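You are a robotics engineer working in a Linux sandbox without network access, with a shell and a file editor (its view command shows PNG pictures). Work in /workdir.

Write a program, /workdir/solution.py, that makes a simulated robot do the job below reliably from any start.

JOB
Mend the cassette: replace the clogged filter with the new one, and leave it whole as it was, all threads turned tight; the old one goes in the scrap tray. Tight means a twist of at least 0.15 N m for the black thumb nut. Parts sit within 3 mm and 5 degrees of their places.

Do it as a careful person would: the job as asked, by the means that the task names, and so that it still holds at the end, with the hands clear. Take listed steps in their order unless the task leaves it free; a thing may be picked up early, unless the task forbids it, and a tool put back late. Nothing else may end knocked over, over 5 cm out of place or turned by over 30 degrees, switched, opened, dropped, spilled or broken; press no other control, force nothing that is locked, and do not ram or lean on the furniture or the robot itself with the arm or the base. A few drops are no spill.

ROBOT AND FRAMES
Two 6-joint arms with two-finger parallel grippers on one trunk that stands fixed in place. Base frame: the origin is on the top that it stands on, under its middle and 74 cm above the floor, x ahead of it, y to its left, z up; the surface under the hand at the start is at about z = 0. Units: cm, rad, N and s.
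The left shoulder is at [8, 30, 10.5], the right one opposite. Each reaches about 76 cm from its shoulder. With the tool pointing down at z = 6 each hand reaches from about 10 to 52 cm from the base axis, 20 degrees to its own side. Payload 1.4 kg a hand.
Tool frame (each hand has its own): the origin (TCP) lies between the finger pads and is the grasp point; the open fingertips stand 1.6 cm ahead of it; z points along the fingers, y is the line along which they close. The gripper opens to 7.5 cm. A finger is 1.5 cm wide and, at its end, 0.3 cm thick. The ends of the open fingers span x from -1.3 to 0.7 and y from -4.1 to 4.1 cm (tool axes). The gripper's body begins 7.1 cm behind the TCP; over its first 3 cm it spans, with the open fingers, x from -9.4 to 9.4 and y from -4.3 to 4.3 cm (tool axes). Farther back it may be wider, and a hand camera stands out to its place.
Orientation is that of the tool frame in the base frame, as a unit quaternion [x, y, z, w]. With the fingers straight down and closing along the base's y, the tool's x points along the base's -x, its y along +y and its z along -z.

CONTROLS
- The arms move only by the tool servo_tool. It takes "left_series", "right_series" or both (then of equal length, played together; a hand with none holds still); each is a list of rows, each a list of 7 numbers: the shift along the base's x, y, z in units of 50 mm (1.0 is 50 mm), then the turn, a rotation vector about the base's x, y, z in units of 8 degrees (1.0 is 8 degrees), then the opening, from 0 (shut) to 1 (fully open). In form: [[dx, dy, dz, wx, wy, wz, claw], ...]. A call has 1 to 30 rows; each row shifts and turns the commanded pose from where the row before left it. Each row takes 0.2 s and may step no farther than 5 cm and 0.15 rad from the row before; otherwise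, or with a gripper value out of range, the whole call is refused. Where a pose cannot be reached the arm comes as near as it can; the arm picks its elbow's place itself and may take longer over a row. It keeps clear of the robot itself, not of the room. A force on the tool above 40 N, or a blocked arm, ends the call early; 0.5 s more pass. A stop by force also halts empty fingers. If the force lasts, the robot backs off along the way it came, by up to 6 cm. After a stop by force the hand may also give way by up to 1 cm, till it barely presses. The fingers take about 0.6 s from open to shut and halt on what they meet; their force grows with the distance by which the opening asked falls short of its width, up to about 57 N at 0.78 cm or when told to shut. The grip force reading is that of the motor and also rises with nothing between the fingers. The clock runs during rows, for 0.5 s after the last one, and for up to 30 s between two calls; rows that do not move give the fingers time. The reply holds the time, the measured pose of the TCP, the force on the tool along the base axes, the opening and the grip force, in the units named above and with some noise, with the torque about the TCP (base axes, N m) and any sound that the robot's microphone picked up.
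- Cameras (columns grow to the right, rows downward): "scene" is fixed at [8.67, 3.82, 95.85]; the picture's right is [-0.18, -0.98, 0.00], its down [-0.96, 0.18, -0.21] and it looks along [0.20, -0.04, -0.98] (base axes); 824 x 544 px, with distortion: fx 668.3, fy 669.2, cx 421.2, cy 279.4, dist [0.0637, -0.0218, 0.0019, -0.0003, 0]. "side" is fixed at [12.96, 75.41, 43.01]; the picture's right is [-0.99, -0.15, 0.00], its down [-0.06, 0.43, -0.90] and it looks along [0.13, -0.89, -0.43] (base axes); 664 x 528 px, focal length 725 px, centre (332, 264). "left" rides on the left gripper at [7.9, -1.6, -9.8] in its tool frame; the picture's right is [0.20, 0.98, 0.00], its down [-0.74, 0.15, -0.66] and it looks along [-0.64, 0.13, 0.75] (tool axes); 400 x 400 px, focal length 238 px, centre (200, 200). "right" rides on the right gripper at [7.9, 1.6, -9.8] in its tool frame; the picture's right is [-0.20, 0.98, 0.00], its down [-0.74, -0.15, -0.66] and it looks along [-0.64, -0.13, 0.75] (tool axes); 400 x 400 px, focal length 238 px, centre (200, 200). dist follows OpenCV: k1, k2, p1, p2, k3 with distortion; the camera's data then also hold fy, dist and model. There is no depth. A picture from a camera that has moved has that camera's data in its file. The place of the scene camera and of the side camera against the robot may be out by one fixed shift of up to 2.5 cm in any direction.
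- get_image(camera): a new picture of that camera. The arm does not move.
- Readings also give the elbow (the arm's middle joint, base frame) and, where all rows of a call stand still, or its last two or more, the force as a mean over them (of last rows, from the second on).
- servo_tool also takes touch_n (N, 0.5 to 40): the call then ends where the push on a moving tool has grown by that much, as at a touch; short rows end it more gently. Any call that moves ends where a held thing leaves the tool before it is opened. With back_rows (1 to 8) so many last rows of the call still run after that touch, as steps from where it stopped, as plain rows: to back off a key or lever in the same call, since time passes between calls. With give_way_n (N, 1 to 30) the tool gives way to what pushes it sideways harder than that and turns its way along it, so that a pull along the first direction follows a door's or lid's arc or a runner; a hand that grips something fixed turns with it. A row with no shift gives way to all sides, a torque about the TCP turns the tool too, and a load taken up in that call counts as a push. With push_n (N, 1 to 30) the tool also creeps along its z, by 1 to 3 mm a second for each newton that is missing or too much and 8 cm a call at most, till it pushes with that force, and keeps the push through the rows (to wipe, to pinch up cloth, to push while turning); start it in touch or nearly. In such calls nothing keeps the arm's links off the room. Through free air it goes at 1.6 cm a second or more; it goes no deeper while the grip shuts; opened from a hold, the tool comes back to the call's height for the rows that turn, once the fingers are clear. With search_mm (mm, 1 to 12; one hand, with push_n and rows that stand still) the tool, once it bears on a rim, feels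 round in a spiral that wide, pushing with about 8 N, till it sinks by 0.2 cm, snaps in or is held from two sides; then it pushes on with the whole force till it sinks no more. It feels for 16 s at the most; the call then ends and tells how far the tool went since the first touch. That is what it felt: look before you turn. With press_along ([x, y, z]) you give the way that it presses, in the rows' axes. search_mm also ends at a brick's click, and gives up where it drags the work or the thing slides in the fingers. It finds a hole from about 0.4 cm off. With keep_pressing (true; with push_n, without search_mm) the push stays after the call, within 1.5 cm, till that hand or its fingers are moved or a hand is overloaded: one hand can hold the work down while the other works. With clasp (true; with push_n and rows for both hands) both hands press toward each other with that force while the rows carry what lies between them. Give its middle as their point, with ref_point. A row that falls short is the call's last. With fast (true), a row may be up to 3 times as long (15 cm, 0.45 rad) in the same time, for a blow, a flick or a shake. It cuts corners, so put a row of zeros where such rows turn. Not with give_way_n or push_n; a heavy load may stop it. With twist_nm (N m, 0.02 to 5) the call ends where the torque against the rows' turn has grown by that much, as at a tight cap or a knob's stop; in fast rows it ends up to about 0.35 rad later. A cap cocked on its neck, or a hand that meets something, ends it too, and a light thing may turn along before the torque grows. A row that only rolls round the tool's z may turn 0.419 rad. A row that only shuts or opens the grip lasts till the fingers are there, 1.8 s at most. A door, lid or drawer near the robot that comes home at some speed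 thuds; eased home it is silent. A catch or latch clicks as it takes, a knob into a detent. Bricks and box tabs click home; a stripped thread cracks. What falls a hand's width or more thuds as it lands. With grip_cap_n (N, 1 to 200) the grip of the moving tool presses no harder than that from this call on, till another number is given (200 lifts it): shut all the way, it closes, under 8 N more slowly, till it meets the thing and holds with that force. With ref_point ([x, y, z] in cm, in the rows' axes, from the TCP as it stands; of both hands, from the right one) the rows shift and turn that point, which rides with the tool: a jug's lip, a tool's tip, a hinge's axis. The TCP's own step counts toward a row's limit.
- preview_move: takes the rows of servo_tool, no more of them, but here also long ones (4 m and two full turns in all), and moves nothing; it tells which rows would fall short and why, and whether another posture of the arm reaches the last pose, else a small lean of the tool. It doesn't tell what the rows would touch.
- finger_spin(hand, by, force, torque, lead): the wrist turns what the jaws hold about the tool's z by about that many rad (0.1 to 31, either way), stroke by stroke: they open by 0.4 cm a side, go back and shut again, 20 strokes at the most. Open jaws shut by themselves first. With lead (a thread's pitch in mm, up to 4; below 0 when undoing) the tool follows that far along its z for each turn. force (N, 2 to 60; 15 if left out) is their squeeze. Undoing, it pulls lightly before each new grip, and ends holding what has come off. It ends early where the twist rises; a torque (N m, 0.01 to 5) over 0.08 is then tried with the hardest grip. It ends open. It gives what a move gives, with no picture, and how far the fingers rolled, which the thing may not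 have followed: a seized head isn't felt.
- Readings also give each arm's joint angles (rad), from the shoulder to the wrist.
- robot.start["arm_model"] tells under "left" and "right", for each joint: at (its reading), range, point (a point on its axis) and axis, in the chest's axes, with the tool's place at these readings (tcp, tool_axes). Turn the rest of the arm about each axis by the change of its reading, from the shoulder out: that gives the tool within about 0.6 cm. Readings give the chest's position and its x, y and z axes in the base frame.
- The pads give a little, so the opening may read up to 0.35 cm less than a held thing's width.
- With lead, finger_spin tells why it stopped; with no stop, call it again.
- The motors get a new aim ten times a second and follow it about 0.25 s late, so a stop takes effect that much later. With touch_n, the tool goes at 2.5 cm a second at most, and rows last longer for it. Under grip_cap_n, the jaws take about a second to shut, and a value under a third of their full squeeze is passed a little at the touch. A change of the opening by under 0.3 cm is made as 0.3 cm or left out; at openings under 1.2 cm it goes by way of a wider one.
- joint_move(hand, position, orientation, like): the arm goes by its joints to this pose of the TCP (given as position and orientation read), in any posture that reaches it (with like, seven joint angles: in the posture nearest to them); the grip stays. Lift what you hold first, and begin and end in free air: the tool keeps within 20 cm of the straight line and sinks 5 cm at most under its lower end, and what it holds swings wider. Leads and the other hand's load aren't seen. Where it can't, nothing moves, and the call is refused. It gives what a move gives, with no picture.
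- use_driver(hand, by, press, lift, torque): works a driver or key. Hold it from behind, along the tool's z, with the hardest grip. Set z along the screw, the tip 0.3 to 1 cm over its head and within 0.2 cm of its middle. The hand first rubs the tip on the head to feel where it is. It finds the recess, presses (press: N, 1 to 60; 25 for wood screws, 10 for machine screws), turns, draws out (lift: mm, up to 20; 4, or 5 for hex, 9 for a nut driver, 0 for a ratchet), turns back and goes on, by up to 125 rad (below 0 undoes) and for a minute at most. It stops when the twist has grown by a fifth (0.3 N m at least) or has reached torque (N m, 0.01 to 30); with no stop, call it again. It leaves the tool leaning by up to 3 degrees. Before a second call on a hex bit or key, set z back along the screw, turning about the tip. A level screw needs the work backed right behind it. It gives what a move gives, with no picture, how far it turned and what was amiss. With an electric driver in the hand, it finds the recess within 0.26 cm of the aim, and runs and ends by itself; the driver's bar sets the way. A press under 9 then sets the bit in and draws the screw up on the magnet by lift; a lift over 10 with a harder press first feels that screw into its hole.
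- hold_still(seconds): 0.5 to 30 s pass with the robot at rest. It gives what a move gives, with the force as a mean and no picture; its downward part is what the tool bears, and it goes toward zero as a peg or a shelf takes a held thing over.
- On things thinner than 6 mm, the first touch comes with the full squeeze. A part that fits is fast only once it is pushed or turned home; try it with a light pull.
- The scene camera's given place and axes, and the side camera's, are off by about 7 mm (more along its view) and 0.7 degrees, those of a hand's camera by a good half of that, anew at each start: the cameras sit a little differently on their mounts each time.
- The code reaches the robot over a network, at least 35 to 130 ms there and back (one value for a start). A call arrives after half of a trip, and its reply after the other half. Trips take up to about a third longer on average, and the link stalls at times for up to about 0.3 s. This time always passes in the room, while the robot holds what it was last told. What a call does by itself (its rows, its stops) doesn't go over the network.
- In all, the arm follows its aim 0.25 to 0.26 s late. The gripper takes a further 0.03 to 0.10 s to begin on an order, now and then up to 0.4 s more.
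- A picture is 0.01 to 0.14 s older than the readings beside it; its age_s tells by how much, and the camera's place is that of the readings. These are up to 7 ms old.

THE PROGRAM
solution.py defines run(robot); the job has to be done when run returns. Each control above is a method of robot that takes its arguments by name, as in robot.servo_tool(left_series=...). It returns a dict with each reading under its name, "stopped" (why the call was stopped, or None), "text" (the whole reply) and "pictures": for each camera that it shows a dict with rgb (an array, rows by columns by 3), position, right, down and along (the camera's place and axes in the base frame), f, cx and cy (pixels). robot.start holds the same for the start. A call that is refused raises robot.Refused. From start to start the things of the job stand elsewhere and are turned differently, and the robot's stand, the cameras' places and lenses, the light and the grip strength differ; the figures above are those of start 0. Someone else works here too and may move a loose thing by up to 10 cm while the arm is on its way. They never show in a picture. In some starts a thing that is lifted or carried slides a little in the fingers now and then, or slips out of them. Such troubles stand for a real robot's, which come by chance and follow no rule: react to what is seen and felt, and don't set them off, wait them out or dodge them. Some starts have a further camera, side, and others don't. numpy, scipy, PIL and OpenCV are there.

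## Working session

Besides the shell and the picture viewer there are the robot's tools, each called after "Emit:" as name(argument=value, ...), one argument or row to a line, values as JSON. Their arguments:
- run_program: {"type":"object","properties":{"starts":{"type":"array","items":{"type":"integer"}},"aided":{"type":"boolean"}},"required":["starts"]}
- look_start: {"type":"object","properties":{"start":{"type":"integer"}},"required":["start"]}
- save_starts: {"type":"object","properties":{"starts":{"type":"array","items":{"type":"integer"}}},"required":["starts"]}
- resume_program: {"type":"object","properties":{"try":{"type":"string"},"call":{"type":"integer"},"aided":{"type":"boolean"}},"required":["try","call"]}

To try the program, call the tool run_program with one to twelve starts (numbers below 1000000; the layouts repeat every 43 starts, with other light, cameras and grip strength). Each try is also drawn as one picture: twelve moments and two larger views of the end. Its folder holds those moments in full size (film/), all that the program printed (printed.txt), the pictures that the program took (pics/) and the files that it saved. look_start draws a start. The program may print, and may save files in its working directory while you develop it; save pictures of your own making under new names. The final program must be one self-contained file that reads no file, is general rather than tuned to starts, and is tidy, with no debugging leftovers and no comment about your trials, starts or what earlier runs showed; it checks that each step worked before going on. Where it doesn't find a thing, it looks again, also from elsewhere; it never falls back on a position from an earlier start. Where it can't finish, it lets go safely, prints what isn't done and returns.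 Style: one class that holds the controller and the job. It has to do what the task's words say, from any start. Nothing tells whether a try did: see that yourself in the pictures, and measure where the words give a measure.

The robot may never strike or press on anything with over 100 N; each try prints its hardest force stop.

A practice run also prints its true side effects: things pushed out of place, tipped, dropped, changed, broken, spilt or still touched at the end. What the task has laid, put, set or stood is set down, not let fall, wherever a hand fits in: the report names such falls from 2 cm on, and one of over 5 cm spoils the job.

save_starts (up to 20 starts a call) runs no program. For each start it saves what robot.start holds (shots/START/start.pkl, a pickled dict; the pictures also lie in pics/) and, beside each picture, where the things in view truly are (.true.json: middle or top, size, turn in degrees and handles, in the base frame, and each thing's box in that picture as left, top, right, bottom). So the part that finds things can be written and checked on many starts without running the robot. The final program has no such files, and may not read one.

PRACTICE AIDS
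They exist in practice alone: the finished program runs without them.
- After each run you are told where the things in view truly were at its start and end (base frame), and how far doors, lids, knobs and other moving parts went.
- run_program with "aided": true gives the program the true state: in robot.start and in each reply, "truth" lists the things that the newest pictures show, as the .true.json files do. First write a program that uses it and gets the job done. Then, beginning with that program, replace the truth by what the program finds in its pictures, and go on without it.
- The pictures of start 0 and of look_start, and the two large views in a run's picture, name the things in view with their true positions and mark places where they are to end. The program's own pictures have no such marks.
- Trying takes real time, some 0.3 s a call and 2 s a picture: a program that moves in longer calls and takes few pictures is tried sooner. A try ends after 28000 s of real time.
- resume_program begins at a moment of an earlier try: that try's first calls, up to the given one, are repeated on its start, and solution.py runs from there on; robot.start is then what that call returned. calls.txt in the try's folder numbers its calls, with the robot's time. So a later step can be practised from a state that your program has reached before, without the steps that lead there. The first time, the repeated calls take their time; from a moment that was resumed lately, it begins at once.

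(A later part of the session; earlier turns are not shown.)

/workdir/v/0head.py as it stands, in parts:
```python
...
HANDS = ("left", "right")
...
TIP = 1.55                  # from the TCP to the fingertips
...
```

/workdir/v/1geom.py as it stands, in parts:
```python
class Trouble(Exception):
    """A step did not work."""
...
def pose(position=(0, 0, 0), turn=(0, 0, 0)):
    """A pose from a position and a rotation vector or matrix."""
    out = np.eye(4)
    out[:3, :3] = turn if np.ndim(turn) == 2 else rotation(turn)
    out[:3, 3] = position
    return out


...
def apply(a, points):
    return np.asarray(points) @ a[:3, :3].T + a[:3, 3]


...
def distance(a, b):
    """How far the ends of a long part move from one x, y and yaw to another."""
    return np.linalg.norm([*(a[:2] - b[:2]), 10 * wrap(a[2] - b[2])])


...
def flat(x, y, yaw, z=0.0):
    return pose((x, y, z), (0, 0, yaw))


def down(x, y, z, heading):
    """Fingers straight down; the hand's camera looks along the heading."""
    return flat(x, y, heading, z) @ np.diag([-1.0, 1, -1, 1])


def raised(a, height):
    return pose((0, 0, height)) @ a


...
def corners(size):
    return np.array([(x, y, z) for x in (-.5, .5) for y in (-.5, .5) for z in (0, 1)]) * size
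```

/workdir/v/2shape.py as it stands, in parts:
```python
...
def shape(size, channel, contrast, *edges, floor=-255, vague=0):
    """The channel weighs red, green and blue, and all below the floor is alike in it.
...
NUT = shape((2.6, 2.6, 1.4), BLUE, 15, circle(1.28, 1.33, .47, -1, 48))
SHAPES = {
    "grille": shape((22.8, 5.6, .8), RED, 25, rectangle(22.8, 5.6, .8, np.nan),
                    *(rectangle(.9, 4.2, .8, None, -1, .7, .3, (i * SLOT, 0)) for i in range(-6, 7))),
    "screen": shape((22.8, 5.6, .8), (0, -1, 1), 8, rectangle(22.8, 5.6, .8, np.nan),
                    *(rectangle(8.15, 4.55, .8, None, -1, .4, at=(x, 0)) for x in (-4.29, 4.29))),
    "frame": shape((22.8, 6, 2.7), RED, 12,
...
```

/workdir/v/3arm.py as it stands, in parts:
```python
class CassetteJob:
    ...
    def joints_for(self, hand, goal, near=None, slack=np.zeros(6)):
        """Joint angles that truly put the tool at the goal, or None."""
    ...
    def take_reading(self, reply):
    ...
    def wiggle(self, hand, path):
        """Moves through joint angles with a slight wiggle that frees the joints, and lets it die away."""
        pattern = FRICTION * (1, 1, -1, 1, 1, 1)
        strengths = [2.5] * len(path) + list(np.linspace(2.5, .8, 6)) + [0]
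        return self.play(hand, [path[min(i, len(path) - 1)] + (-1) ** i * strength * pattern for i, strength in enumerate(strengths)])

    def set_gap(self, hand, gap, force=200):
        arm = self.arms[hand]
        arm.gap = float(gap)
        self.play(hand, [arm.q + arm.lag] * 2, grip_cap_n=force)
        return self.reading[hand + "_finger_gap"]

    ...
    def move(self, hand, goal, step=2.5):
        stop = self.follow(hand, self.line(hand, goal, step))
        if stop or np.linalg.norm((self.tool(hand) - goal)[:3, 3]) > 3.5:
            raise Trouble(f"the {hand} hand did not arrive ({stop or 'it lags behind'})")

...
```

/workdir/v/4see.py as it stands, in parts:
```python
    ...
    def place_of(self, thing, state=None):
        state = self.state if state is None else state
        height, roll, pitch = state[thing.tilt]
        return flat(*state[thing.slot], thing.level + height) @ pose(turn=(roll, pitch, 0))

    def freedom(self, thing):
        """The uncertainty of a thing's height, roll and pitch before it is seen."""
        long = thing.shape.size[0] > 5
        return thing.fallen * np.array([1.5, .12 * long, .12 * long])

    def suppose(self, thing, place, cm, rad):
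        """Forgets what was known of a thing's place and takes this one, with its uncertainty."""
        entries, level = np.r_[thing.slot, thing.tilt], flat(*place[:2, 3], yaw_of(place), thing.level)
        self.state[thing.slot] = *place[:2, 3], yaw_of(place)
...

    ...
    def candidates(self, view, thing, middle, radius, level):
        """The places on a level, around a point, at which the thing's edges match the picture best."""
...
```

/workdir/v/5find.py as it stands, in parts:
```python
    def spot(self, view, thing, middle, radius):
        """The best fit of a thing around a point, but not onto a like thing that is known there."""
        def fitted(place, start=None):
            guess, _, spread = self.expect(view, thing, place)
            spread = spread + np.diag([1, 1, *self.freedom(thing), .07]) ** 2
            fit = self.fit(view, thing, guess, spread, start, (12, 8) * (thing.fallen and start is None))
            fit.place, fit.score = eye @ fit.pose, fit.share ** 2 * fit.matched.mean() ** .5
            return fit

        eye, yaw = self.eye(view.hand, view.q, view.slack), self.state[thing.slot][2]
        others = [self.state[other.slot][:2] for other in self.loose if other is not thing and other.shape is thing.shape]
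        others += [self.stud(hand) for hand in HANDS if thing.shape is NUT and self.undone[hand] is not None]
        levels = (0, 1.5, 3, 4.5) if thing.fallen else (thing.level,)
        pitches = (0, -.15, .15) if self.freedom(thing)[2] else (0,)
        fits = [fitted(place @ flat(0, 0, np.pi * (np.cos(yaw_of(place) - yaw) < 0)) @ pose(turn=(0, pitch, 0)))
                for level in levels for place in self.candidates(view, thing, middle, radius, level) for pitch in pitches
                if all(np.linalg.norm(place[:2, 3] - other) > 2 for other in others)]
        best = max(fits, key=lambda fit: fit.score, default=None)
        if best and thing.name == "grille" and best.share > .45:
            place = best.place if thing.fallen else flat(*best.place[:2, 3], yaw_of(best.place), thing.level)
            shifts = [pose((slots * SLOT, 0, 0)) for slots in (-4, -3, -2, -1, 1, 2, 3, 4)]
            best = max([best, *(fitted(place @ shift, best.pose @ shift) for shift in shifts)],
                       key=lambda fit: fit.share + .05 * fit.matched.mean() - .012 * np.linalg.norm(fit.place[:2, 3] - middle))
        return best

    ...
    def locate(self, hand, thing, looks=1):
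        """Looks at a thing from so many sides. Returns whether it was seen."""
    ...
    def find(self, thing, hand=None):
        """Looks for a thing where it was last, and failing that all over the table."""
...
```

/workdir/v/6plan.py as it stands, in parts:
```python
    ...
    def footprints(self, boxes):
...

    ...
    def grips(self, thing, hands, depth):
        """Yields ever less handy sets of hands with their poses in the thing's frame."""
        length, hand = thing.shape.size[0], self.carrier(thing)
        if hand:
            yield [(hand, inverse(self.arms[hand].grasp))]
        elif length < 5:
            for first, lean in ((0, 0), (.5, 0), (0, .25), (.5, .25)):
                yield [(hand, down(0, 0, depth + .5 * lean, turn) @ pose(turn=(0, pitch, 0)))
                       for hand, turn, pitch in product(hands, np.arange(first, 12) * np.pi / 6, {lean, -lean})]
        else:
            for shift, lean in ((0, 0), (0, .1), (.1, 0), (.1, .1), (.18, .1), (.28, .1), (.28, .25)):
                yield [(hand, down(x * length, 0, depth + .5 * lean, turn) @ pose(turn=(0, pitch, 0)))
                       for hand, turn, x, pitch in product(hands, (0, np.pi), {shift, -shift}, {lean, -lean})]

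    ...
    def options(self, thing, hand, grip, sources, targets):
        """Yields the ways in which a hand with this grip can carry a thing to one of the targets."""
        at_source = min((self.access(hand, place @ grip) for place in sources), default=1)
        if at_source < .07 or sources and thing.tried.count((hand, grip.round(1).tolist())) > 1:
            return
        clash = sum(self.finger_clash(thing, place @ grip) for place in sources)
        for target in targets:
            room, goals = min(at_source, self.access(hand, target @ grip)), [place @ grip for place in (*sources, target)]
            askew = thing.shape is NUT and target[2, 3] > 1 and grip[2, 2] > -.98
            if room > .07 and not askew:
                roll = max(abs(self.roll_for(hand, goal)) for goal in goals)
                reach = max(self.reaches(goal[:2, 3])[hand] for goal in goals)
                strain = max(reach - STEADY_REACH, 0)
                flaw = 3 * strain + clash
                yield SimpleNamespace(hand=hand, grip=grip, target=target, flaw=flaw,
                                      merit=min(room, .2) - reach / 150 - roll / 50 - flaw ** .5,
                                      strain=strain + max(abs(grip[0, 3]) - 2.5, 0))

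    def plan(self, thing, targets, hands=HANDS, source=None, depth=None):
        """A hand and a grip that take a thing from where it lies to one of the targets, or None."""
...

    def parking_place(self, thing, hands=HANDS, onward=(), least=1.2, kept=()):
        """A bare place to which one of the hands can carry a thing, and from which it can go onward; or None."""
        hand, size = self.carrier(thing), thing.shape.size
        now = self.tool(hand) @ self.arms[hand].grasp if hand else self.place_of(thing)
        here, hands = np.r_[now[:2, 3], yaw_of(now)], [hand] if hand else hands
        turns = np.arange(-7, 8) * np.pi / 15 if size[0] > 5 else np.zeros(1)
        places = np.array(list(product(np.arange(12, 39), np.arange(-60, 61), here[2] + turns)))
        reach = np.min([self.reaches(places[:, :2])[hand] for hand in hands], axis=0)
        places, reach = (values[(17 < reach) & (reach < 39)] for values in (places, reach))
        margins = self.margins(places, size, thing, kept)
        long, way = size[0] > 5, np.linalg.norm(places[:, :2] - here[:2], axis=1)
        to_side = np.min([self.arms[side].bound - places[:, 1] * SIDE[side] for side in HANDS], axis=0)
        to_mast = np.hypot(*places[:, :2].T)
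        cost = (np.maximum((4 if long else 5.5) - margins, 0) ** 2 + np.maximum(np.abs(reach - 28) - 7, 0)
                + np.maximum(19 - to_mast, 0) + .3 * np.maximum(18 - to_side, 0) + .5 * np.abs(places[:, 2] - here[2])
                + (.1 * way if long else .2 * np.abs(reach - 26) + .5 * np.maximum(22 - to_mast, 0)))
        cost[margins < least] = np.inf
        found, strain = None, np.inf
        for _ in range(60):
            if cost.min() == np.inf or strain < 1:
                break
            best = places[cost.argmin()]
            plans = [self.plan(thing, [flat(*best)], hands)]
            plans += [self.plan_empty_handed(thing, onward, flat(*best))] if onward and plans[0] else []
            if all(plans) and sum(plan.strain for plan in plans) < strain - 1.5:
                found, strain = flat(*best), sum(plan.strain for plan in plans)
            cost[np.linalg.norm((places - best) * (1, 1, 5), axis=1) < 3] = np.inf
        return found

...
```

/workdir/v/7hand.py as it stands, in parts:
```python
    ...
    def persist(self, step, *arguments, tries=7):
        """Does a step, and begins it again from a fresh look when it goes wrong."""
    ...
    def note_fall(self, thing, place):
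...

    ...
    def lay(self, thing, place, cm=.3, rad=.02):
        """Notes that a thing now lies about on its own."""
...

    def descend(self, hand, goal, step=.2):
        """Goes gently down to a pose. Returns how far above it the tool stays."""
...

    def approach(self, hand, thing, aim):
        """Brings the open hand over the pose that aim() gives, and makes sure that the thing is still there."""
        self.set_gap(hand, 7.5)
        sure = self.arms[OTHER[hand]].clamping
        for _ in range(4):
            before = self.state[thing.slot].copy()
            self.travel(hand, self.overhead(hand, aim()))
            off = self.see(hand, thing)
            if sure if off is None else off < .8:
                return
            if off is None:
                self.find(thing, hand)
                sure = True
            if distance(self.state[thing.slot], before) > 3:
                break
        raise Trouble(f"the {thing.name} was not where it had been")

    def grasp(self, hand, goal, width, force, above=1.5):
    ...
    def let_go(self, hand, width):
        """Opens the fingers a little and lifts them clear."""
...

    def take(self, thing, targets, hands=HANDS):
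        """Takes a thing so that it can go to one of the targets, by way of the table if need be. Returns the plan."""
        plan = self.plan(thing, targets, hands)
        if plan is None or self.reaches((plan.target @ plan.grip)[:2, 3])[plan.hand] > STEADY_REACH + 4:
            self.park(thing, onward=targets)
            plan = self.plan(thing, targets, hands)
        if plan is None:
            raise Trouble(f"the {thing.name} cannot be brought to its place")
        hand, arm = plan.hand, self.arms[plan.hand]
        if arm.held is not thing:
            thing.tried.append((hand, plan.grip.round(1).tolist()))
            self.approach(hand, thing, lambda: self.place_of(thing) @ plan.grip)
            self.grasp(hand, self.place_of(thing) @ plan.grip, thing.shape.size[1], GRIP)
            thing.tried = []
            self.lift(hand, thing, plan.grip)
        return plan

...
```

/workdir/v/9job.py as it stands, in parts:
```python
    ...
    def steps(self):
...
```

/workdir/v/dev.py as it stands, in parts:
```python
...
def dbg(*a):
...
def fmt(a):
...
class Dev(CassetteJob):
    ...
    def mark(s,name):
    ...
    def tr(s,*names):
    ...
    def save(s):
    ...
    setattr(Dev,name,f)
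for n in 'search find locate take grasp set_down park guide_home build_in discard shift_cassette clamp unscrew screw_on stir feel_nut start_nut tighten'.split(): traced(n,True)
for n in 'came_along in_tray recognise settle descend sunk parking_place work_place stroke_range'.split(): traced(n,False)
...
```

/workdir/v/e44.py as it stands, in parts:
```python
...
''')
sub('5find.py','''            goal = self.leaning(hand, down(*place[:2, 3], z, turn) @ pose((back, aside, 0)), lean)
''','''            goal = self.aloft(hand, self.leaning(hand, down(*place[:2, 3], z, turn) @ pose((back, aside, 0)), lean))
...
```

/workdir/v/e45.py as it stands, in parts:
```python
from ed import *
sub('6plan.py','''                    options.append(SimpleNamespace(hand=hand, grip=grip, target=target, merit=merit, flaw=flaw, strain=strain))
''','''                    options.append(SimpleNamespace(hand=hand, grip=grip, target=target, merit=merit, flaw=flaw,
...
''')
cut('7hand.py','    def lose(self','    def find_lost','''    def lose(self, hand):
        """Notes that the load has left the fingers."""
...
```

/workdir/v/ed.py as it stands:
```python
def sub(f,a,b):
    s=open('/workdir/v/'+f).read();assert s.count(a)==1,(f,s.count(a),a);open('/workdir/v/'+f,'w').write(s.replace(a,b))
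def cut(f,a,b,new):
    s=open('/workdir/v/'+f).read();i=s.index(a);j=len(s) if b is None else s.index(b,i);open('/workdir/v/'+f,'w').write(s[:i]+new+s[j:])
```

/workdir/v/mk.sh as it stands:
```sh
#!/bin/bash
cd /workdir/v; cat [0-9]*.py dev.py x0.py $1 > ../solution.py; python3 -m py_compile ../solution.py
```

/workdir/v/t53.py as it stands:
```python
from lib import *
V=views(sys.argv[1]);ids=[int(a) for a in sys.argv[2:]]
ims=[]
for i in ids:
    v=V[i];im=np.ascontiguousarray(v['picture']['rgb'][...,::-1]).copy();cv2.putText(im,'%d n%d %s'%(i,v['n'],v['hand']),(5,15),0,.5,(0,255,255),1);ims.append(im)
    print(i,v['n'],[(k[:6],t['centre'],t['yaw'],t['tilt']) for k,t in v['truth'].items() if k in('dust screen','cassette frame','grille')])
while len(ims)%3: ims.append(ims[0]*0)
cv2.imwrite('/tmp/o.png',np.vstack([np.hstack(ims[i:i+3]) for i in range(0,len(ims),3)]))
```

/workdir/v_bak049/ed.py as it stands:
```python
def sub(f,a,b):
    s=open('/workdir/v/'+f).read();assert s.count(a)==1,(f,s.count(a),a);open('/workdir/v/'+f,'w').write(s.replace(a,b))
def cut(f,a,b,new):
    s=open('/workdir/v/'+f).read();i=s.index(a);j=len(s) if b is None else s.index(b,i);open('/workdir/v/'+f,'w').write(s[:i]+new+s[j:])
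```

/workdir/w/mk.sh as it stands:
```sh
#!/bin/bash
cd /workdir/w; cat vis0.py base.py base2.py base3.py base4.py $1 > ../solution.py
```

```bash
cd /workdir/v; python3 t53.py 049_start106 55 56 58; cp /tmp/o.png /tmp/a.png; python3 t53.py 049_start111 56 57 59 60 66 73; python3 -c "
import cv2,numpy as np
cv2.imwrite('/tmp/o.png',np.vstack([cv2.imread('/tmp/a.png'),cv2.imread('/tmp/o.png')]))"; cat 4see.py
```

```text
55 352 [('casset', [18.5, -0.7, 2.8], -100.0, 0), ('dust s', [24.7, -1.3, 0.4], -98.0, 0), ('grille', [30.2, -6.9, 0.4], -101.0, 0)]
56 354 [('casset', [18.5, -0.7, 2.8], -100.0, 0), ('dust s', [24.7, -1.3, 0.4], -98.0, 0), ('grille', [30.2, -6.9, 0.4], -101.0, 0)]
58 368 [('casset', [18.4, -0.7, 2.8], -100.0, 0), ('dust s', [24.7, -1.3, 0.4], -98.0, 0), ('grille', [30.2, -6.9, 0.4], -101.0, 0)]
56 338 [('casset', [27.2, -2.6, 2.8], -70.0, 0), ('dust s', [22.6, -2.7, 2.0], -70.0, 36), ('grille', [17.0, -2.8, 0.4], -70.0, 0)]
57 340 [('casset', [27.2, -2.6, 2.8], -70.0, 0), ('dust s', [22.6, -2.7, 2.0], -70.0, 36), ('grille', [17.0, -2.8, 0.4], -70.0, 0)]
59 345 [('casset', [27.2, -2.6, 2.8], -70.0, 0), ('dust s', [22.6, -2.7, 2.0], -70.0, 36), ('grille', [17.0, -2.8, 0.4], -70.0, 0)]
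60 358 [('casset', [27.2, -2.6, 2.8], -70.0, 0), ('dust s', [23.0, -2.5, 2.1], -70.0, 41), ('grille', [17.4, -2.5, 0.4], -70.0, 0)]
66 375 [('casset', [27.2, -2.6, 2.8], -70.0, 0), ('dust s', [23.0, -2.5, 2.1], -70.0, 41), ('grille', [17.4, -2.5, 0.4], -70.0, 0)]
73 406 [('casset', [27.2, -2.6, 2.8], -70.0, 0), ('dust s', [23.4, -2.2, 2.4], -70.0, 50), ('grille', [18.1, -1.9, 0.4], -70.0, 0)]

    # ------------------------------------------------------------ seeing

    def hulls(self, hand, load=True):
        """Convex hulls, in the tool frame, of a hand's fingers and its load."""
        arm = self.arms[hand]
        fingers = [(FINGER_HULL + (0, self.reading[hand + "_finger_gap"] / 2, 0)) * (1, side, 1) for side in (-1, 1)]
        return fingers + ([apply(arm.grasp, corners(arm.held.shape.size))] if load and arm.held else [])

    def blind_spots(self, hand, load=True):
        """The pixels of a hand's camera that the hand itself and its load hide."""
        arm = self.arms[hand]
        hidden = np.ones(arm.lens["rgb"].shape[:2], np.uint8)
        hidden[3:310, 3:-3] = 0
        for hull in self.hulls(hand, load):
            hide(hidden, arm.lens, apply(inverse(arm.camera), hull))
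        return hidden

    def photograph(self, hand):
        """A view through a hand's camera. It also measures anew how the hand holds its load."""
        arm, other = self.arms[hand], OTHER[hand]
        picture = self.robot.get_image(camera=hand)["pictures"][hand]
        view = SimpleNamespace(hand=hand, picture=picture, rgb=picture["rgb"], q=arm.q, slack=arm.slack,
                               hidden=self.blind_spots(hand, False) > 0)
        if arm.held:
            self.measure_grasp(view)
        hidden, across = self.blind_spots(hand), inverse(self.eye(hand)) @ self.tool(other)
        for hull in self.hulls(other) + [BODY_HULL]:
            if (apply(across, hull)[:, 2] > 1).all():
                hide(hidden, picture, apply(across, hull))
        view.hidden = hidden > 0
        return view

    def measure_grasp(self, view):
        """Refines how the hand holds its load, or finds it anew if it has slid or pivoted between the pads."""
        def fitted(deviations, odds, x=0.0, pitch=0.0):
            fit = self.fit(view, arm.held, inverse(camera) @ arm.grasp, axes.T @ np.diag(deviations) ** 2 @ axes,
                           inverse(camera) @ pose((x, 0, 0), (0, pitch, 0)) @ arm.grasp)
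            fit.score = fit.share + 2 * fit.clarity - .01 * fit.surprise + odds
            return fit

        arm = self.arms[view.hand]
        camera, axes = inverse(self.tool(view.hand)) @ self.eye(view.hand), np.kron(np.eye(2), arm.grasp[:3, :3])
        if arm.held.shape is NUT:
            fits = [fitted([.3, .03, .015, .005, .005, .001], .12 * (x == 0), x) for x in (0, -.3, .3, -.6, .6)]
        else:
            fits = [fitted([.04, .04, .04, .008, .004, .006], .12)]
            for pitch in (0, -.1, .1):
                fits += [fitted([.05, .08, .3, .015, .1, .015], .03, 0, pitch)]
                fits += [fitted([.4, .08, .3, .015, .1, .015], -.06, x, pitch) for x in (0, -.7, .7)]
        fit = max(fits, key=lambda fit: fit.score)
        if fit.share > .7:
            arm.grasp = camera @ fit.pose

    def place_of(self, thing, state=None):
        state = self.state if state is None else state
        height, roll, pitch = state[thing.tilt]
        return flat(*state[thing.slot], thing.level + height) @ pose(turn=(roll, pitch, 0))

    def freedom(self, thing):
        """The uncertainty of a thing's height, roll and pitch before it is seen."""
        long = thing.shape.size[0] > 5
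        return thing.fallen * np.array([1.5, .12 * long, .12 * long])

    def suppose(self, thing, place, cm, rad):
        """Forgets what was known of a thing's place and takes this one, with its uncertainty."""
        entries, level = np.r_[thing.slot, thing.tilt], flat(*place[:2, 3], yaw_of(place), thing.level)
        self.state[thing.slot] = *place[:2, 3], yaw_of(place)
        self.state[thing.tilt] = difference(inverse(level) @ place, np.eye(4))[2:5] * (self.freedom(thing) > 0)
        self.doubt[entries, :] = self.doubt[:, entries] = 0
        self.doubt[entries, entries] = np.r_[cm, cm, rad, self.freedom(thing)] ** 2

    def anchor(self, thing):
        """Makes a thing's present place the reference for both arms and all other things."""
        self.doubt -= self.doubt[:, thing.slot] @ np.linalg.solve(self.doubt[thing.slot, thing.slot], self.doubt[thing.slot]) * .999

    def expect(self, view, thing, place=None):
        """The thing's pose in the camera's frame, its slope against the estimate, and its covariance."""
        def relative(state):
            return inverse(self.eye(view.hand, view.q, view.slack, state)) @ (self.place_of(thing, state) if place is None else place)

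        guess, slope = relative(self.state), np.zeros((6, len(self.state)))
        for i in np.r_[self.arms[view.hand].errors, thing.slot, thing.tilt]:
            state = self.state.copy()
            state[i] += 1e-4
            slope[:, i] = difference(inverse(guess) @ relative(state), np.eye(4)) / 1e-4
        return guess, slope, slope @ self.doubt @ slope.T + np.diag([.025, .025, .03, .003, .002, .001]) ** 2

    def fit(self, view, thing, guess, spread, start=None, wide=()):
        """Fits a thing to a view. The share of a fit tells how many of the edges in view were found."""
        shape = thing.shape
        scene = shade(view.rgb, shape), view.picture, view.hidden, shape.contrast
        fit = fit_edges(*scene, lambda eye: outline(shape.edges, eye), guess, spread, (*wide, 6, 4, 3, 2, 1.5, 1.5), start)
        if thing.name == "grille":
            surplus = fit_edges(*scene, lambda eye: outline(NO_SLOT, eye), fit.pose, 1e-9 * np.eye(6), (1.5,))
            fit.share -= .2 * (surplus.matched.reshape(2, -1).sum(1).max() > 3)
        return fit

    def learn(self, fit, guess, slope, spread):
        """Takes a fitted pose into the estimate."""
        gain = self.doubt @ slope.T @ np.linalg.inv(spread)
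        self.state += gain @ difference(inverse(guess) @ fit.pose, np.eye(4))
        self.doubt -= gain @ (spread - fit.spread) @ gain.T
        self.doubt = (self.doubt + self.doubt.T) / 2

    def ground(self, view, image, level, xs, ys):
        """An image redrawn from above on a level plane; hidden places are NaN."""
        points = np.dstack([*np.meshgrid(xs, ys), np.full((len(ys), len(xs)), level)])
        seen = apply(inverse(self.eye(view.hand, view.q, view.slack)), points)
        pixels = np.where(seen[..., 2:] > 1, project(view.picture, seen), -9).astype(np.float32)
        image = np.where(view.hidden.reshape(view.hidden.shape + (1,) * (image.ndim - 2)), np.nan, image)
        return cv2.remap(image.astype(np.float32), pixels[..., 0], pixels[..., 1], cv2.INTER_LINEAR,
                         borderMode=cv2.BORDER_CONSTANT, borderValue=(np.nan,) * 3)

    def candidates(self, view, thing, middle, radius, level):
        """The places on a level, around a point, at which the thing's edges match the picture best."""
        edges, eye = thing.shape.edges, self.eye(view.hand, view.q, view.slack)[:3, 3]
        cell, yaws = (.2, np.arange(0, np.pi, .06)) if thing.shape.size[0] > 5 else (.12, self.state[thing.slot][2:])
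        edges = np.nan_to_num(edges[::1 + 2 * (len(edges) // 160)])
        inner, pad = int(radius / cell), int(np.hypot(*thing.shape.size[:2]) / 2 / cell) + 2
        offsets = np.arange(-inner - pad, inner + pad + 1) * cell
        xs, ys = middle[0] + offsets, middle[1] + offsets
        image, slopes = shade(view.rgb, thing.shape), {}
        for z in np.unique(edges[:, 2:4]):
            plan = cv2.GaussianBlur(self.ground(view, image, level + z, xs, ys), (5, 5), .9)
            gy, gx = np.nan_to_num(np.gradient(plan))
            slopes[z] = np.array([gx, gy]) / np.sqrt(gx ** 2 + gy ** 2 + 25)
        size = 2 * inner + 1
        best, best_yaw = np.full((size, size), -1.0), np.zeros((size, size))
        for yaw in yaws:
            turn, answers, score = rotation((0, 0, yaw))[:2, :2], {}, np.zeros((size, size), np.float32)
            for edge in edges:
                key = tuple(edge[2:])
                if key not in answers:
                    nx, ny = (turn @ edge[4:6]).tolist()
                    facing = (eye[0] - xs) * nx + ((eye[1] - ys) * ny)[:, None] > 0
                    near, far = (-float(edge[6]) * (slopes[z][0] * nx + slopes[z][1] * ny) for z in (edge[3], edge[2]))
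                    answers[key] = np.maximum(np.where(facing, near, far), -.3)
                i, j = np.rint(turn @ edge[:2] / cell).astype(int) + pad
                score += answers[key][j:j + size, i:i + size]
            best_yaw[score > best] = yaw
            best = np.maximum(best, score)
        found = []
        for _ in range(4):
            j, i = np.unravel_index(best.argmax(), best.shape)
            found.append(flat(xs[i + pad], ys[j + pad], best_yaw[j, i], level))
            cv2.circle(best, (int(i), int(j)), int(.8 / cell), -2, -1)
        return found
```

View /tmp/o.png

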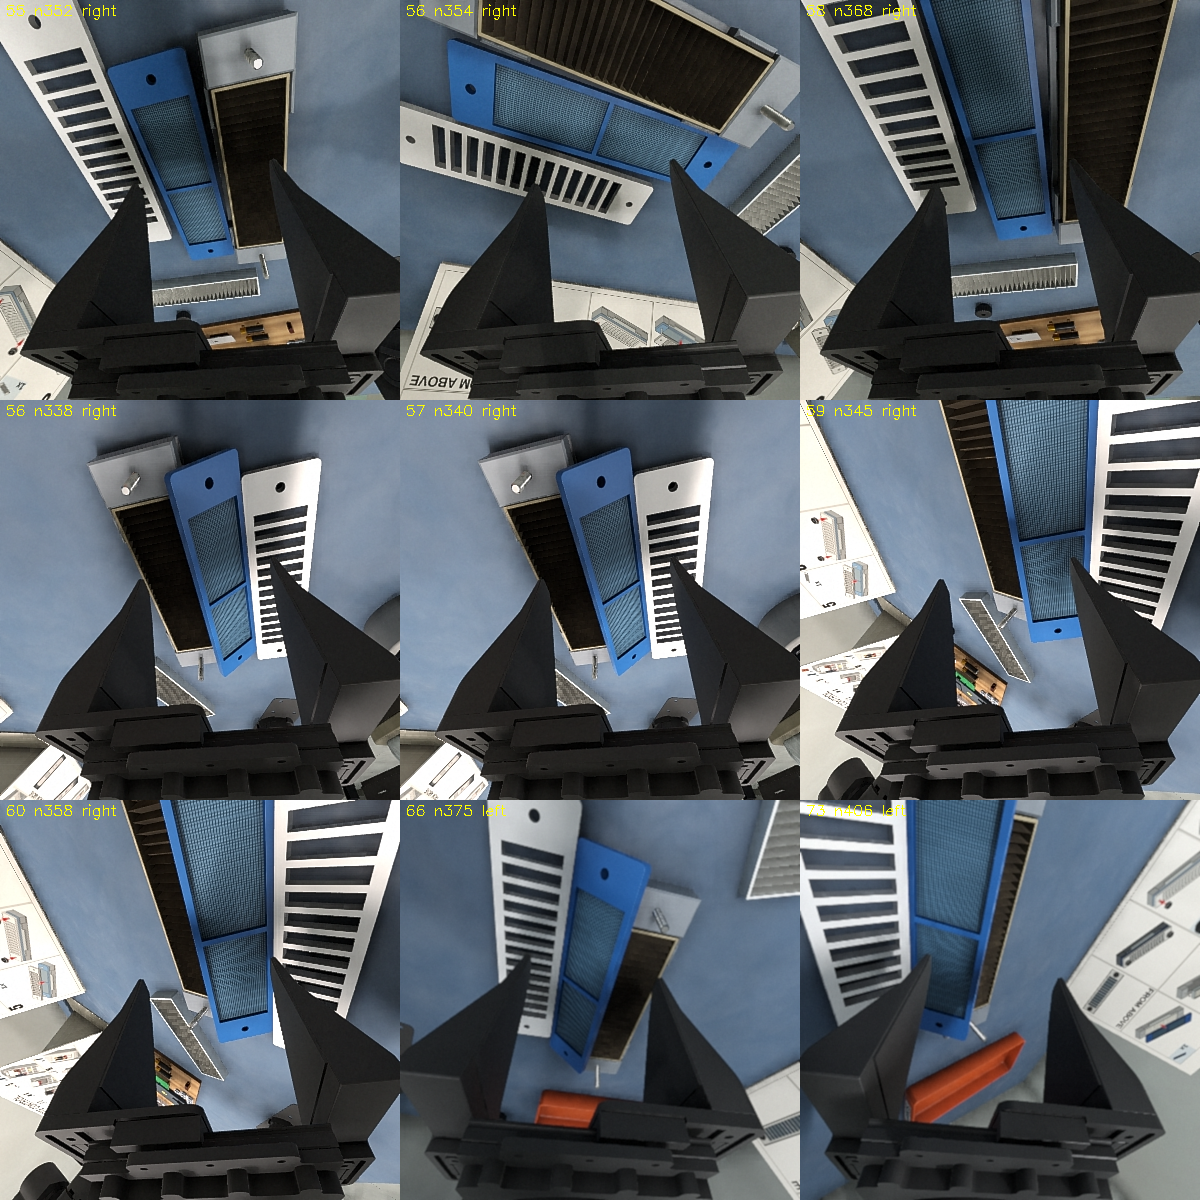

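```bash
cd /workdir/v; grep -n "def corners" -A4 1geom.py; grep -n "^SLOT" 2shape.py; cat > /tmp/e50.py <<'EOF'
import sys; sys.path.insert(0,'/workdir/v')
from ed import *
sub('6plan.py','''    def parking_place(self''','''    def plan_drag(self, thing):
        """A hand, its pose with both fingertips on a thing, and the shift that takes the thing into the open."""
        size, boxes = thing.shape.size, self.boxes(thing)
        fixed = (self.votes <= 0) | self.footprints([apply(self.place_of(self.things["tray"]), corners(SHAPES["tray"].size))])
        burden = self.footprints(boxes) + self.footprints(boxes[-1:]) + 4.0 * fixed
        top = apply(self.place_of(thing), (0, 0, size[2]))
        place, choices = flat(*top[:2], self.state[thing.slot][2], top[2]), []
        for along, across in product((0, -5, 5), (-5, 5)):
            target = place @ pose((along, across, 0))
            cost = (burden * self.footprints([apply(target, corners(np.add(size, (0, 2, 0))))])).sum() / 30 + abs(along) / 10
            for hand, x, turn in product(HANDS, (0, -4, 4), (-np.pi / 2, np.pi / 2)):
                choices += [(option.merit - cost - abs(x) / 4, hand, place @ option.grip, (target - place)[:3, 3])
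                            for option in self.options(thing, hand, down(x, 0, TIP, turn), [place], [target])]
        if not choices:
            raise Trouble(f"the hands cannot get at the {thing.name}")
        return max(choices, key=lambda choice: choice[0])[1:]

    def parking_place(self''')
sub('7hand.py','''    def take(self, thing, targets, hands=HANDS):
        """Takes a thing so that it can go to one of the targets, by way of the table if need be. Returns the plan."""
''','''    def drag_clear(self, thing):
        """Presses the fingertips on a thing and drags it sideways, then a little back from whatever it has pushed along."""
        hand, start, shift = self.plan_drag(thing)
        self.approach(hand, thing, lambda: start)
        self.set_gap(hand, 4.8)
        self.move(hand, raised(start, 1.5))
        self.descend(hand, raised(start, -.7), .4)
        lean, path = thing.shape.size[1] / 2 * abs(self.place_of(thing)[2, 1]), [self.arms[hand].q]
        for share in np.r_[0:1:16j, 1:.6:7j]:
            path.append(self.joints_for(hand, raised(pose(share * shift) @ start, -.7 - lean * min(2 * share, 1)), path[-1]))
        self.wiggle(hand, path[1:])
        self.let_go(hand, 3.8)
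        thing.fallen, thing.tried = True, []
        self.lay(thing, pose(.6 * shift) @ flat(*self.state[thing.slot]), 2, .2)
        self.find(thing, hand)
        swept = self.footprints([apply(self.place_of(thing), corners(np.add(thing.shape.size, 4)))])
        for other in [*self.loose[:-1], self.stack[-1]]:
            if (swept & self.footprints([apply(self.place_of(other), corners(other.shape.size))])).any():
                self.locate(hand, other)

    def hemmed_in(self, thing, plan):
        """Whether a long thing leans steeply or lies so close to others that the fingers have failed to get around it."""
        if thing.shape is NUT or thing not in self.loose:
            return False
        return abs(self.place_of(thing)[2, 1]) > .35 or len(thing.tried) > (0 if plan is None or plan.clash else 1)

    def take(self, thing, targets, hands=HANDS):
        """Takes a thing so that it can go to one of the targets, by way of the table if need be. Returns the plan."""
        if self.hemmed_in(thing, self.plan(thing, targets, hands)):
            self.drag_clear(thing)
''')
sub('6plan.py','target=target, flaw=flaw,','target=target, clash=clash, flaw=flaw,')
sub('7hand.py','''            if distance(self.state[thing.slot], before) > 3:
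                break
''','''            if distance(self.state[thing.slot], before) > 3:
                thing.tried = []
                break
''')
sub('5find.py','''        pitches = (0, -.15, .15) if self.freedom(thing)[2] else (0,)
''','''        tilts = [(0, 0), (0, -.15), (0, .15), (-.6, 0), (.6, 0)] if self.freedom(thing)[2] else [(0, 0)]
''')
sub('5find.py','''pose(turn=(0, pitch, 0)))
                for level in levels for place in self.candidates(view, thing, middle, radius, level) for pitch in pitches''','''pose(turn=(*tilt, 0)))
                for level in levels for place in self.candidates(view, thing, middle, radius, level) for tilt in tilts''')
EOF
python3 /tmp/e50.py; sed -i "s/for n in 'search find/for n in 'drag_clear search find/" dev.py
cat > x22.py <<'EOF'
import os
S=int(os.getcwd().split('start')[-1])
RESUME=(f'049_start{S}','take off the grille')
def exp(x):
    x.take_reading(x.robot.start)
    for h,a in x.arms.items(): a.lag=np.zeros(6);a.gap=7.5;a.held=None;a.resting=False
    sc=x.stack.pop();x.suppose(x.stack[-1],flat(*x.state[sc.slot]),.3,.02)
    x.note_fall(sc,flat(*{106:(24,-1,-1.75),111:(22,-3,-1.25)}[S]))
    _d=Dev.drag_clear
    def d(s,t):
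        dbg('plan_drag',[fmt(v) for v in s.plan_drag(t)],s.state[t.tilt]);s.tr('frame','screen','grille');_d(s,t);s.tr('frame','screen','grille')
    Dev.drag_clear=d
    for name,step,*a in x.steps()[5:6]:
        x.persist(step,*a);x.tr('frame','screen','grille');x.mark(name);x.save()
    dbg('ALL DONE')
EOF
./mk.sh x22.py
```

```text
79:def corners(size):
80-    return np.array([(x, y, z) for x in (-.5, .5) for y in (-.5, .5) for z in (0, 1)]) * size
32:SLOT = 1.3  # from one slot of the grille to the next
```

Emit:
resume_program(
  try="049_start111",
  call=336,
  aided=true,
)

```text
start 111: the program ran to its end; ended at 874 s after 91 calls; force stops 0; side effects: none; picture: runs/050_start111/film.png
truly, at the start (base frame, cm): cassette frame middle [30.2, -5.8, 2.8], turned -15.0 degrees; carbon pad middle [30.2, -5.8, 0.7], turned -15.0 degrees; new filter middle [19.7, 19.9, 0.8], turned 123.0 degrees; dust screen middle [30.2, -5.8, 3.1], turned -15.0 degrees; grille middle [30.2, -5.8, 3.9], turned -15.0 degrees; black thumb nut middle [20.5, -3.3, 5.0], turned -15.0 degrees; black thumb nut middle [39.9, -8.4, 5.0], turned -15.0 degrees; clogged filter middle [30.2, -5.8, 1.9], turned -15.0 degrees; scrap tray top [40.2, -27.0, 0.4], turned -73.0 degrees; scrap tray middle [40.2, -27.0, 1.4], turned -73.0 degrees; battery lid middle [38.7, 39.2, 1.7], turned -90.0 degrees; black battery middle [31.9, 37.0, 1.5], turned -90.0 degrees; black battery middle [31.9, 41.4, 1.5], turned -90.0 degrees; parts board middle [32.9, 44.2, 0.8], turned -90.0 degrees; infrared window middle [25.3, 39.2, 1.4], turned -87.0 degrees; circuit board middle [35.9, 49.3, 2.1], turned -92.0 degrees
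truly, at the end (base frame, cm): cassette frame middle [27.5, -2.5, 2.8], turned -71.0 degrees; carbon pad middle [27.5, -2.5, 0.7], turned -71.0 degrees; new filter middle [26.0, 19.0, 0.8], turned 128.0 degrees; dust screen middle [12.0, -5.4, 1.2], turned -73.0 degrees; grille middle [12.0, -5.3, 0.4], turned -73.0 degrees; black thumb nut middle [37.6, 28.6, 0.7], turned -144.0 degrees; black thumb nut middle [25.6, -38.6, 0.7], turned -146.0 degrees; clogged filter middle [27.5, -2.5, 1.9], turned -71.0 degrees; scrap tray top [40.2, -27.0, 0.4], turned -73.0 degrees; infrared window middle [25.3, 39.2, 1.4], turned -87.0 degrees; black battery middle [31.9, 37.0, 1.5], turned -90.0 degrees; black battery middle [31.9, 41.4, 1.5], turned -90.0 degrees; key mat middle [26.1, 49.4, 1.2], turned -90.0 degrees; parts board middle [32.9, 44.2, 0.8], turned -90.0 degrees; battery lid middle [38.7, 39.2, 1.7], turned -90.0 degrees; circuit board middle [35.9, 49.3, 2.1], turned -92.0 degrees
```

```bash
cd /workdir/runs; grep -v "learn\|locate\|settle" 050*/dbg.txt | cut -c1-170 | head -50
```

```text
find screen @ 313 692.70
  recognise view screen -> 7.27
  recognise view screen -> 0.07
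  recognise view screen -> 0.10
park screen @ 320 706.30
 parking_place screen .. .. 2.40 .. -> None
 take screen .. @ 320 706.30
plan_drag ['left', '[22.26 -3.09  3.86 19.32]', '[-3.06 -6.37  0.  ]'] [ 1.66  0.63 -0.  ]
    truth [('casse', 27.2, -2.6, 2.8, -70.0, 0), ('dust ', 22.6, -2.7, 2.0, -70.0, 36), ('grill', 17.0, -2.8, 0.4, -70.0, 0)]
  drag_clear screen @ 320 706.30
   recognise view screen -> 0.07
   descend left [22.26 -3.09  3.16 19.32] 0.40 -> 0.68
   find screen left @ 332 736.80
     recognise view screen -> 1.32
     recognise view screen -> 0.11
    recognise view grille -> 3.39
    recognise view clogged filter -> 0.04
    truth [('casse', 27.5, -2.5, 2.8, -71.0, 0), ('dust ', 21.5, -5.4, 0.4, -71.0, 0), ('grill', 14.2, -4.2, 0.4, -71.0, 0)]
  recognise view screen -> 0.09
  grasp right [ 21.3   -5.75   1.58 -71.39] 5.60 20 @ 344 760.20
   descend right [ 21.3   -5.75   1.88 -71.39] 0.40 -> 0.55
PRINT Trying again: the right hand did not get its grip.
park screen @ 353 775.50
 parking_place screen .. .. 2.40 .. -> None
 take screen .. @ 353 775.50
plan_drag ['left', '[20.01 -1.96  2.38 18.61]', '[-3.14 -6.33  0.  ]'] [ 0.03 -0.01 -0.  ]
    truth [('casse', 27.5, -2.5, 2.8, -71.0, 0), ('dust ', 21.5, -5.4, 0.4, -71.0, 0), ('grill', 14.2, -4.2, 0.4, -71.0, 0)]
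  drag_clear screen @ 353 775.50
   recognise view screen -> 0.05
   descend left [20.01 -1.96  1.68 18.61] 0.40 -> 0.32
   find screen left @ 366 806.70
     recognise view screen -> 1.38
     recognise view screen -> 0.07
    recognise view grille -> 2.83
    truth [('casse', 27.5, -2.5, 2.8, -71.0, 0), ('dust ', 20.2, -10.1, 0.4, -73.0, 0), ('grill', 12.0, -5.3, 0.4, -73.0, 0)]
  recognise view screen -> 0.10
  grasp right [ 21.63 -16.67   1.63 -73.34] 5.60 20 @ 378 829.60
   descend right [ 21.63 -16.67   1.93 -73.34] 0.40 -> 0.01
   descend right [ 21.63 -16.67   1.3  -73.34] -> 0.33
    grasp 14 [ 0.03 -0.06 -0.02 -0.01  0.19  0.56]
    grasp 15 [-0.   -0.01 -0.01 -0.13 -0.07  0.03]
  recognise view grille -> 0.08
 set_down right [ 11.69  -5.65   0.8  -73.51] @ 393 855.00
    grasp 16 [-0.01 -0.   -0.01  0.04  0.09  0.05]
  descend right [ 13.49 -11.75   2.31 -74.16] 0.40 -> 0.17
    truth [('casse', 27.5, -2.5, 2.8, -71.0, 0), ('dust ', 12.0, -5.4, 1.2, -73.0, 0), ('grill', 12.0, -5.3, 0.4, -73.0, 0)]
MARK take off the screen call 404 t 874.20 cpu 17.40 08:50:08
ALL DONE
```

```bash
cd /workdir/v; cat > /tmp/e51.py <<'EOF'
import sys; sys.path.insert(0,'/workdir/v')
from ed import *
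sub('6plan.py','''        for along, across in product((0, -5, 5), (-5, 5)):
            target = place @ pose((along, across, 0))
''','''        for along, side in product((0, -5, 5), (-1, 1)):
            target = place @ pose((along, side * (5 + 3 * abs(self.place_of(thing)[2, 1])), 0))
''')
sub('7hand.py','np.r_[0:1:16j, 1:.6:7j]','np.r_[0:1:18j, 1:.68:7j]')
sub('7hand.py','pose(.6 * shift)','pose(.65 * shift)')
sub('7hand.py','tries=7','tries=10')
EOF
python3 /tmp/e51.py; ./mk.sh x22.py; cd ../runs; grep -v "learn\|locate\|settle\|recognise" 049_start107/dbg.txt | awk '/MARK put the clogged/{f=1} /MARK put in the new/{f=0} f' | cut -c1-140 | head -60
```

```text
MARK put the clogged filter in the scrap tray call 368 t 739.50 cpu 26.40 08:04:13
build_in new filter @ 368 739.50
 take new filter .. @ 368 739.50
  grasp left [ 28.35  30.93   2.   161.72] 5 20 @ 372 746.70
   descend left [ 28.35  30.93   2.   161.72] 0.40 -> -0.03
    grasp 69 [-0.01 -0.03 -0.1  -0.2  -0.11  0.1 ]
    grasp 70 [-0.03  0.01 -0.27  0.04 -0.09 -0.21]
   !! 385 773.60 {'stopped': 'stopped in row 24 (left hand): the held thing left the tool; the commanded pose is now the measured one'}
PRINT Trying again: the new filter slipped out of the left hand.
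find new filter @ 389 778.80
build_in new filter @ 393 786.90
 take new filter .. @ 393 786.90
  grasp left [  26.21   18.51    4.89 -115.76] 5 20 @ 396 793.10
   descend left [  26.21   18.51    4.89 -115.76] 0.40 -> 0.01
PRINT Trying again: the left hand did not get its grip.
build_in new filter @ 406 813.60
 take new filter .. @ 406 813.60
  grasp left [  26.46   18.27    4.92 -114.32] 5 20 @ 409 816.20
   descend left [  26.46   18.27    4.92 -114.32] 0.40 -> -0.01
PRINT Trying again: the left hand did not get its grip.
build_in new filter @ 419 838.50
 take new filter .. @ 419 838.50
  grasp left [  24.79   13.88    4.35 -114.34] 5 20 @ 422 841.70
   descend left [  24.79   13.88    4.35 -114.34] 0.40 -> -0.14
    grasp 76 [ 0.   -0.01 -0.11 -0.38 -0.33  0.31]
    grasp 77 [ 0.02  0.    0.01 -0.1  -0.04  0.01]
    grasp 78 [ 0.01  0.    0.01 -0.07  0.02  0.05]
 guide_home left [23.32 10.29  1.1  87.93] 1.60 @ 438 873.50
    grasp 79 [ 0.    0.    0.    0.03  0.09 -0.02]
  descend left [23.34 10.26  4.29 87.58] -> 0.26
     grasp 80 [ 0.03 -0.01  0.01 -0.29 -2.89 -0.16]
  sunk left [23.34 10.26  4.29 87.58] 0.25 -> False
  stir left [23.34 10.26  4.29 87.58] 0.25 @ 448 891.90
      grasp 81 [ 0.02 -0.    0.01  0.08 -1.73 -0.09]
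   sunk left [23.34 10.26  4.29 87.58] 0.25 -> False
      grasp 82 [ 0.04  0.    0.01 -0.12 -0.41 -0.1 ]
   sunk left [23.34 10.26  4.29 87.58] 0.25 -> True
  descend left [23.35 10.36  3.05 87.94] -> 0.90
     grasp 83 [ 0.26  0.01  0.11  0.1  -6.32 -0.4 ]
  sunk left [23.35 10.36  3.05 87.94] 0.50 -> False
  stir left [23.35 10.36  3.05 87.94] 0.50 @ 454 910.00
      grasp 84 [ 0.01 -0.01  0.07 -0.15 -0.14  0.02]
   sunk left [23.35 10.36  3.05 87.94] 0.50 -> False
      grasp 85 [ 0.01 -0.    0.09  0.08  0.02 -0.09]
   sunk left [23.35 10.36  3.05 87.94] 0.50 -> False
      grasp 86 [0.02 0.   0.06 0.11 0.21 0.01]
   sunk left [23.35 10.36  3.05 87.94] 0.50 -> False
 park new filter @ 461 933.10
  parking_place new filter .. .. 1.20 .. -> [ 27.    31.     0.   159.33]
  take new filter .. .. @ 461 933.10
    grasp 87 [ 0.   -0.01 -0.02 -0.19 -0.06 -0.05]
  set_down left [ 27.    31.     0.   159.33] @ 464 939.30
     grasp 88 [ 0.   -0.01 -0.01 -0.1  -0.05  0.11]
   descend left [ 27.02  31.02   1.59 159.79] 0.40 -> 0.17
PRINT Trying again: the new filter did not go home.
build_in new filter @ 473 955.20
 take new filter .. @ 473 955.20
  grasp left [ 26.85  31.13   2.   159.47] 5 20 @ 476 957.90
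   descend left [ 26.85  31.13   2.   159.47] 0.40 -> 0.11
    grasp 90 [-0.01  0.03 -0.13  0.55 -0.07 -0.27]
```

Emit:
resume_program(
  try="049_start106",
  call=350,
  aided=true,
)

```text
start 106: the program ran to its end; ended at 1049 s after 179 calls; force stops 0; side effects: none; picture: runs/051_start106/film.png
truly, at the start (base frame, cm): cassette frame middle [19.0, -6.4, 2.8], turned -103.0 degrees; new filter middle [30.6, 16.5, 0.8], turned 171.0 degrees; dust screen middle [19.0, -6.4, 3.1], turned -103.0 degrees; grille middle [19.0, -6.4, 3.9], turned -103.0 degrees; black thumb nut middle [21.3, 3.4, 5.0], turned -103.0 degrees; black thumb nut middle [16.7, -16.1, 5.0], turned -103.0 degrees; clogged filter middle [19.0, -6.4, 1.9], turned -103.0 degrees; scrap tray top [28.7, -31.7, 0.4], turned -120.0 degrees; battery lid middle [33.7, 34.2, 1.7], turned -90.0 degrees; scrap tray middle [28.7, -31.7, 1.4], turned -120.0 degrees; black battery middle [26.9, 32.0, 1.5], turned -90.0 degrees; black battery middle [26.9, 36.4, 1.5], turned -90.0 degrees; parts board middle [27.9, 39.2, 0.8], turned -90.0 degrees; circuit board middle [30.9, 44.3, 2.1], turned -92.0 degrees; infrared window middle [20.3, 34.2, 1.4], turned -87.0 degrees; key mat middle [21.1, 44.4, 1.2], turned -90.0 degrees
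truly, at the end (base frame, cm): cassette frame middle [18.4, -0.7, 2.8], turned -100.0 degrees; carbon pad middle [18.3, -0.7, 0.7], turned -100.0 degrees; new filter middle [30.6, 16.5, 0.8], turned 171.0 degrees; dust screen middle [31.7, -6.9, 1.2], turned 74.0 degrees; grille middle [31.6, -7.1, 0.4], turned -106.0 degrees; black thumb nut middle [37.0, 24.3, 0.7], turned -162.0 degrees; black thumb nut middle [22.3, -42.9, 0.7], turned -168.0 degrees; clogged filter middle [18.3, -0.7, 1.9], turned -100.0 degrees; scrap tray top [28.7, -31.7, 0.4], turned -120.0 degrees; scrap tray middle [28.7, -31.7, 1.4], turned -120.0 degrees; filter cassette leaflet middle [59.1, 0.8, 13.3], turned -97.0 degrees; black battery middle [26.9, 32.0, 1.5], turned -90.0 degrees; battery lid middle [33.7, 34.2, 1.7], turned -90.0 degrees
```

```bash
cd /workdir/runs; grep -v "learn\|locate\|settle\|recognise" 051*/dbg.txt | cut -c1-170 | head -50
```

```text
find screen @ 333 699.30
park screen @ 338 707.50
 parking_place screen .. .. 2.40 .. -> None
 take screen .. @ 338 707.50
  park screen @ 338 707.50
   parking_place screen .. .. 1.20 .. -> [ 38.   -15.     0.   -97.86]
   take screen .. .. @ 338 707.50
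    grasp right [ 25.63  -1.43   1.59 -98.13] 5.60 20 @ 341 713.70
PRINT Trying again: something is in the way of the right hand.
park screen @ 349 726.20
 parking_place screen .. .. 2.40 .. -> None
 take screen .. @ 349 726.20
plan_drag ['left', '[ 25.64  -1.43   2.39 171.87]', '[5.69 4.24 0.  ]'] [0.04 0.01 0.  ]
    truth [('casse', 18.4, -0.7, 2.8, -100.0, 0), ('dust ', 24.7, -1.3, 0.4, -98.0, 0), ('grill', 30.2, -6.9, 0.4, -101.0, 0)]
  drag_clear screen @ 349 726.20
   descend left [ 25.64  -1.43   1.69 171.87] 0.40 -> 0.32
   find screen left @ 364 759.50
    truth [('casse', 18.4, -0.7, 2.8, -100.0, 0), ('dust ', 27.6, 1.4, 0.4, -106.0, 0), ('grill', 31.6, -7.1, 0.4, -106.0, 0)]
  park screen @ 374 777.20
   parking_place screen .. .. 1.20 .. -> [  15.     14.      0.   -118.23]
   take screen .. .. @ 374 777.20
    grasp left [30.34  7.36  1.6  73.86] 5.60 20 @ 377 784.00
     descend left [30.34  7.36  1.9  73.86] 0.40 -> 0.03
     descend left [30.34  7.36  1.3  73.86] -> 0.33
      grasp 10 [ 0.02 -0.03 -0.17 -1.28  0.49 -0.25]
     grasp 11 [-0.01  0.01  0.05  0.05  0.07  0.1 ]
   set_down left [  15.     14.      0.   -118.23] @ 391 811.00
      grasp 12 [-0.04  0.01 -0.32  0.21  2.67  0.05]
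    descend left [18.03 19.7   1.53 61.97] 0.40 -> 0.10
   !! 404 837.90 {'left hand out of reach, approached as far as the arm can': "row 10 (row 10: the arm would meet the robot's body; short by 0.4 cm and 0.105 rad)"}
PRINT Trying again: the left hand did not arrive (it lags behind).
park screen @ 404 837.90
 parking_place screen .. .. 2.40 .. -> None
 take screen .. @ 404 837.90
  park screen @ 404 837.90
   parking_place screen .. .. 1.20 .. -> [  14.     14.      0.   -118.15]
   take screen .. .. @ 404 837.90
   !! 406 842.90 {'left hand out of reach, approached as far as the arm can': "row 1 (row 1: the arm would meet the robot's body; short by 0.5 cm and 0.105 rad)"}
PRINT Trying again: the left hand did not arrive (it lags behind).
park screen @ 406 842.90
 parking_place screen .. .. 2.40 .. -> None
 take screen .. @ 406 842.90
plan_drag ['left', '[ 13.12  10.52   2.35 151.85]', '[-4.41  2.36  0.  ]'] [0. 0. 0.]
    truth [('casse', 18.4, -0.7, 2.8, -100.0, 0), ('dust ', 13.9, 14.1, 0.4, -118.0, 0), ('grill', 31.6, -7.1, 0.4, -106.0, 0)]
  drag_clear screen @ 406 842.90
   descend left [ 13.12  10.52   1.65 151.85] 0.40 -> 0.29
   find screen left @ 418 866.40
    truth [('casse', 18.4, -0.7, 2.8, -100.0, 0), ('dust ', 10.6, 15.5, 0.4, -119.0, 0), ('grill', 31.6, -7.1, 0.4, -106.0, 0)]
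  park screen @ 422 875.60
   parking_place screen .. .. 1.20 .. -> [  14.     14.      0.   -119.56]
```

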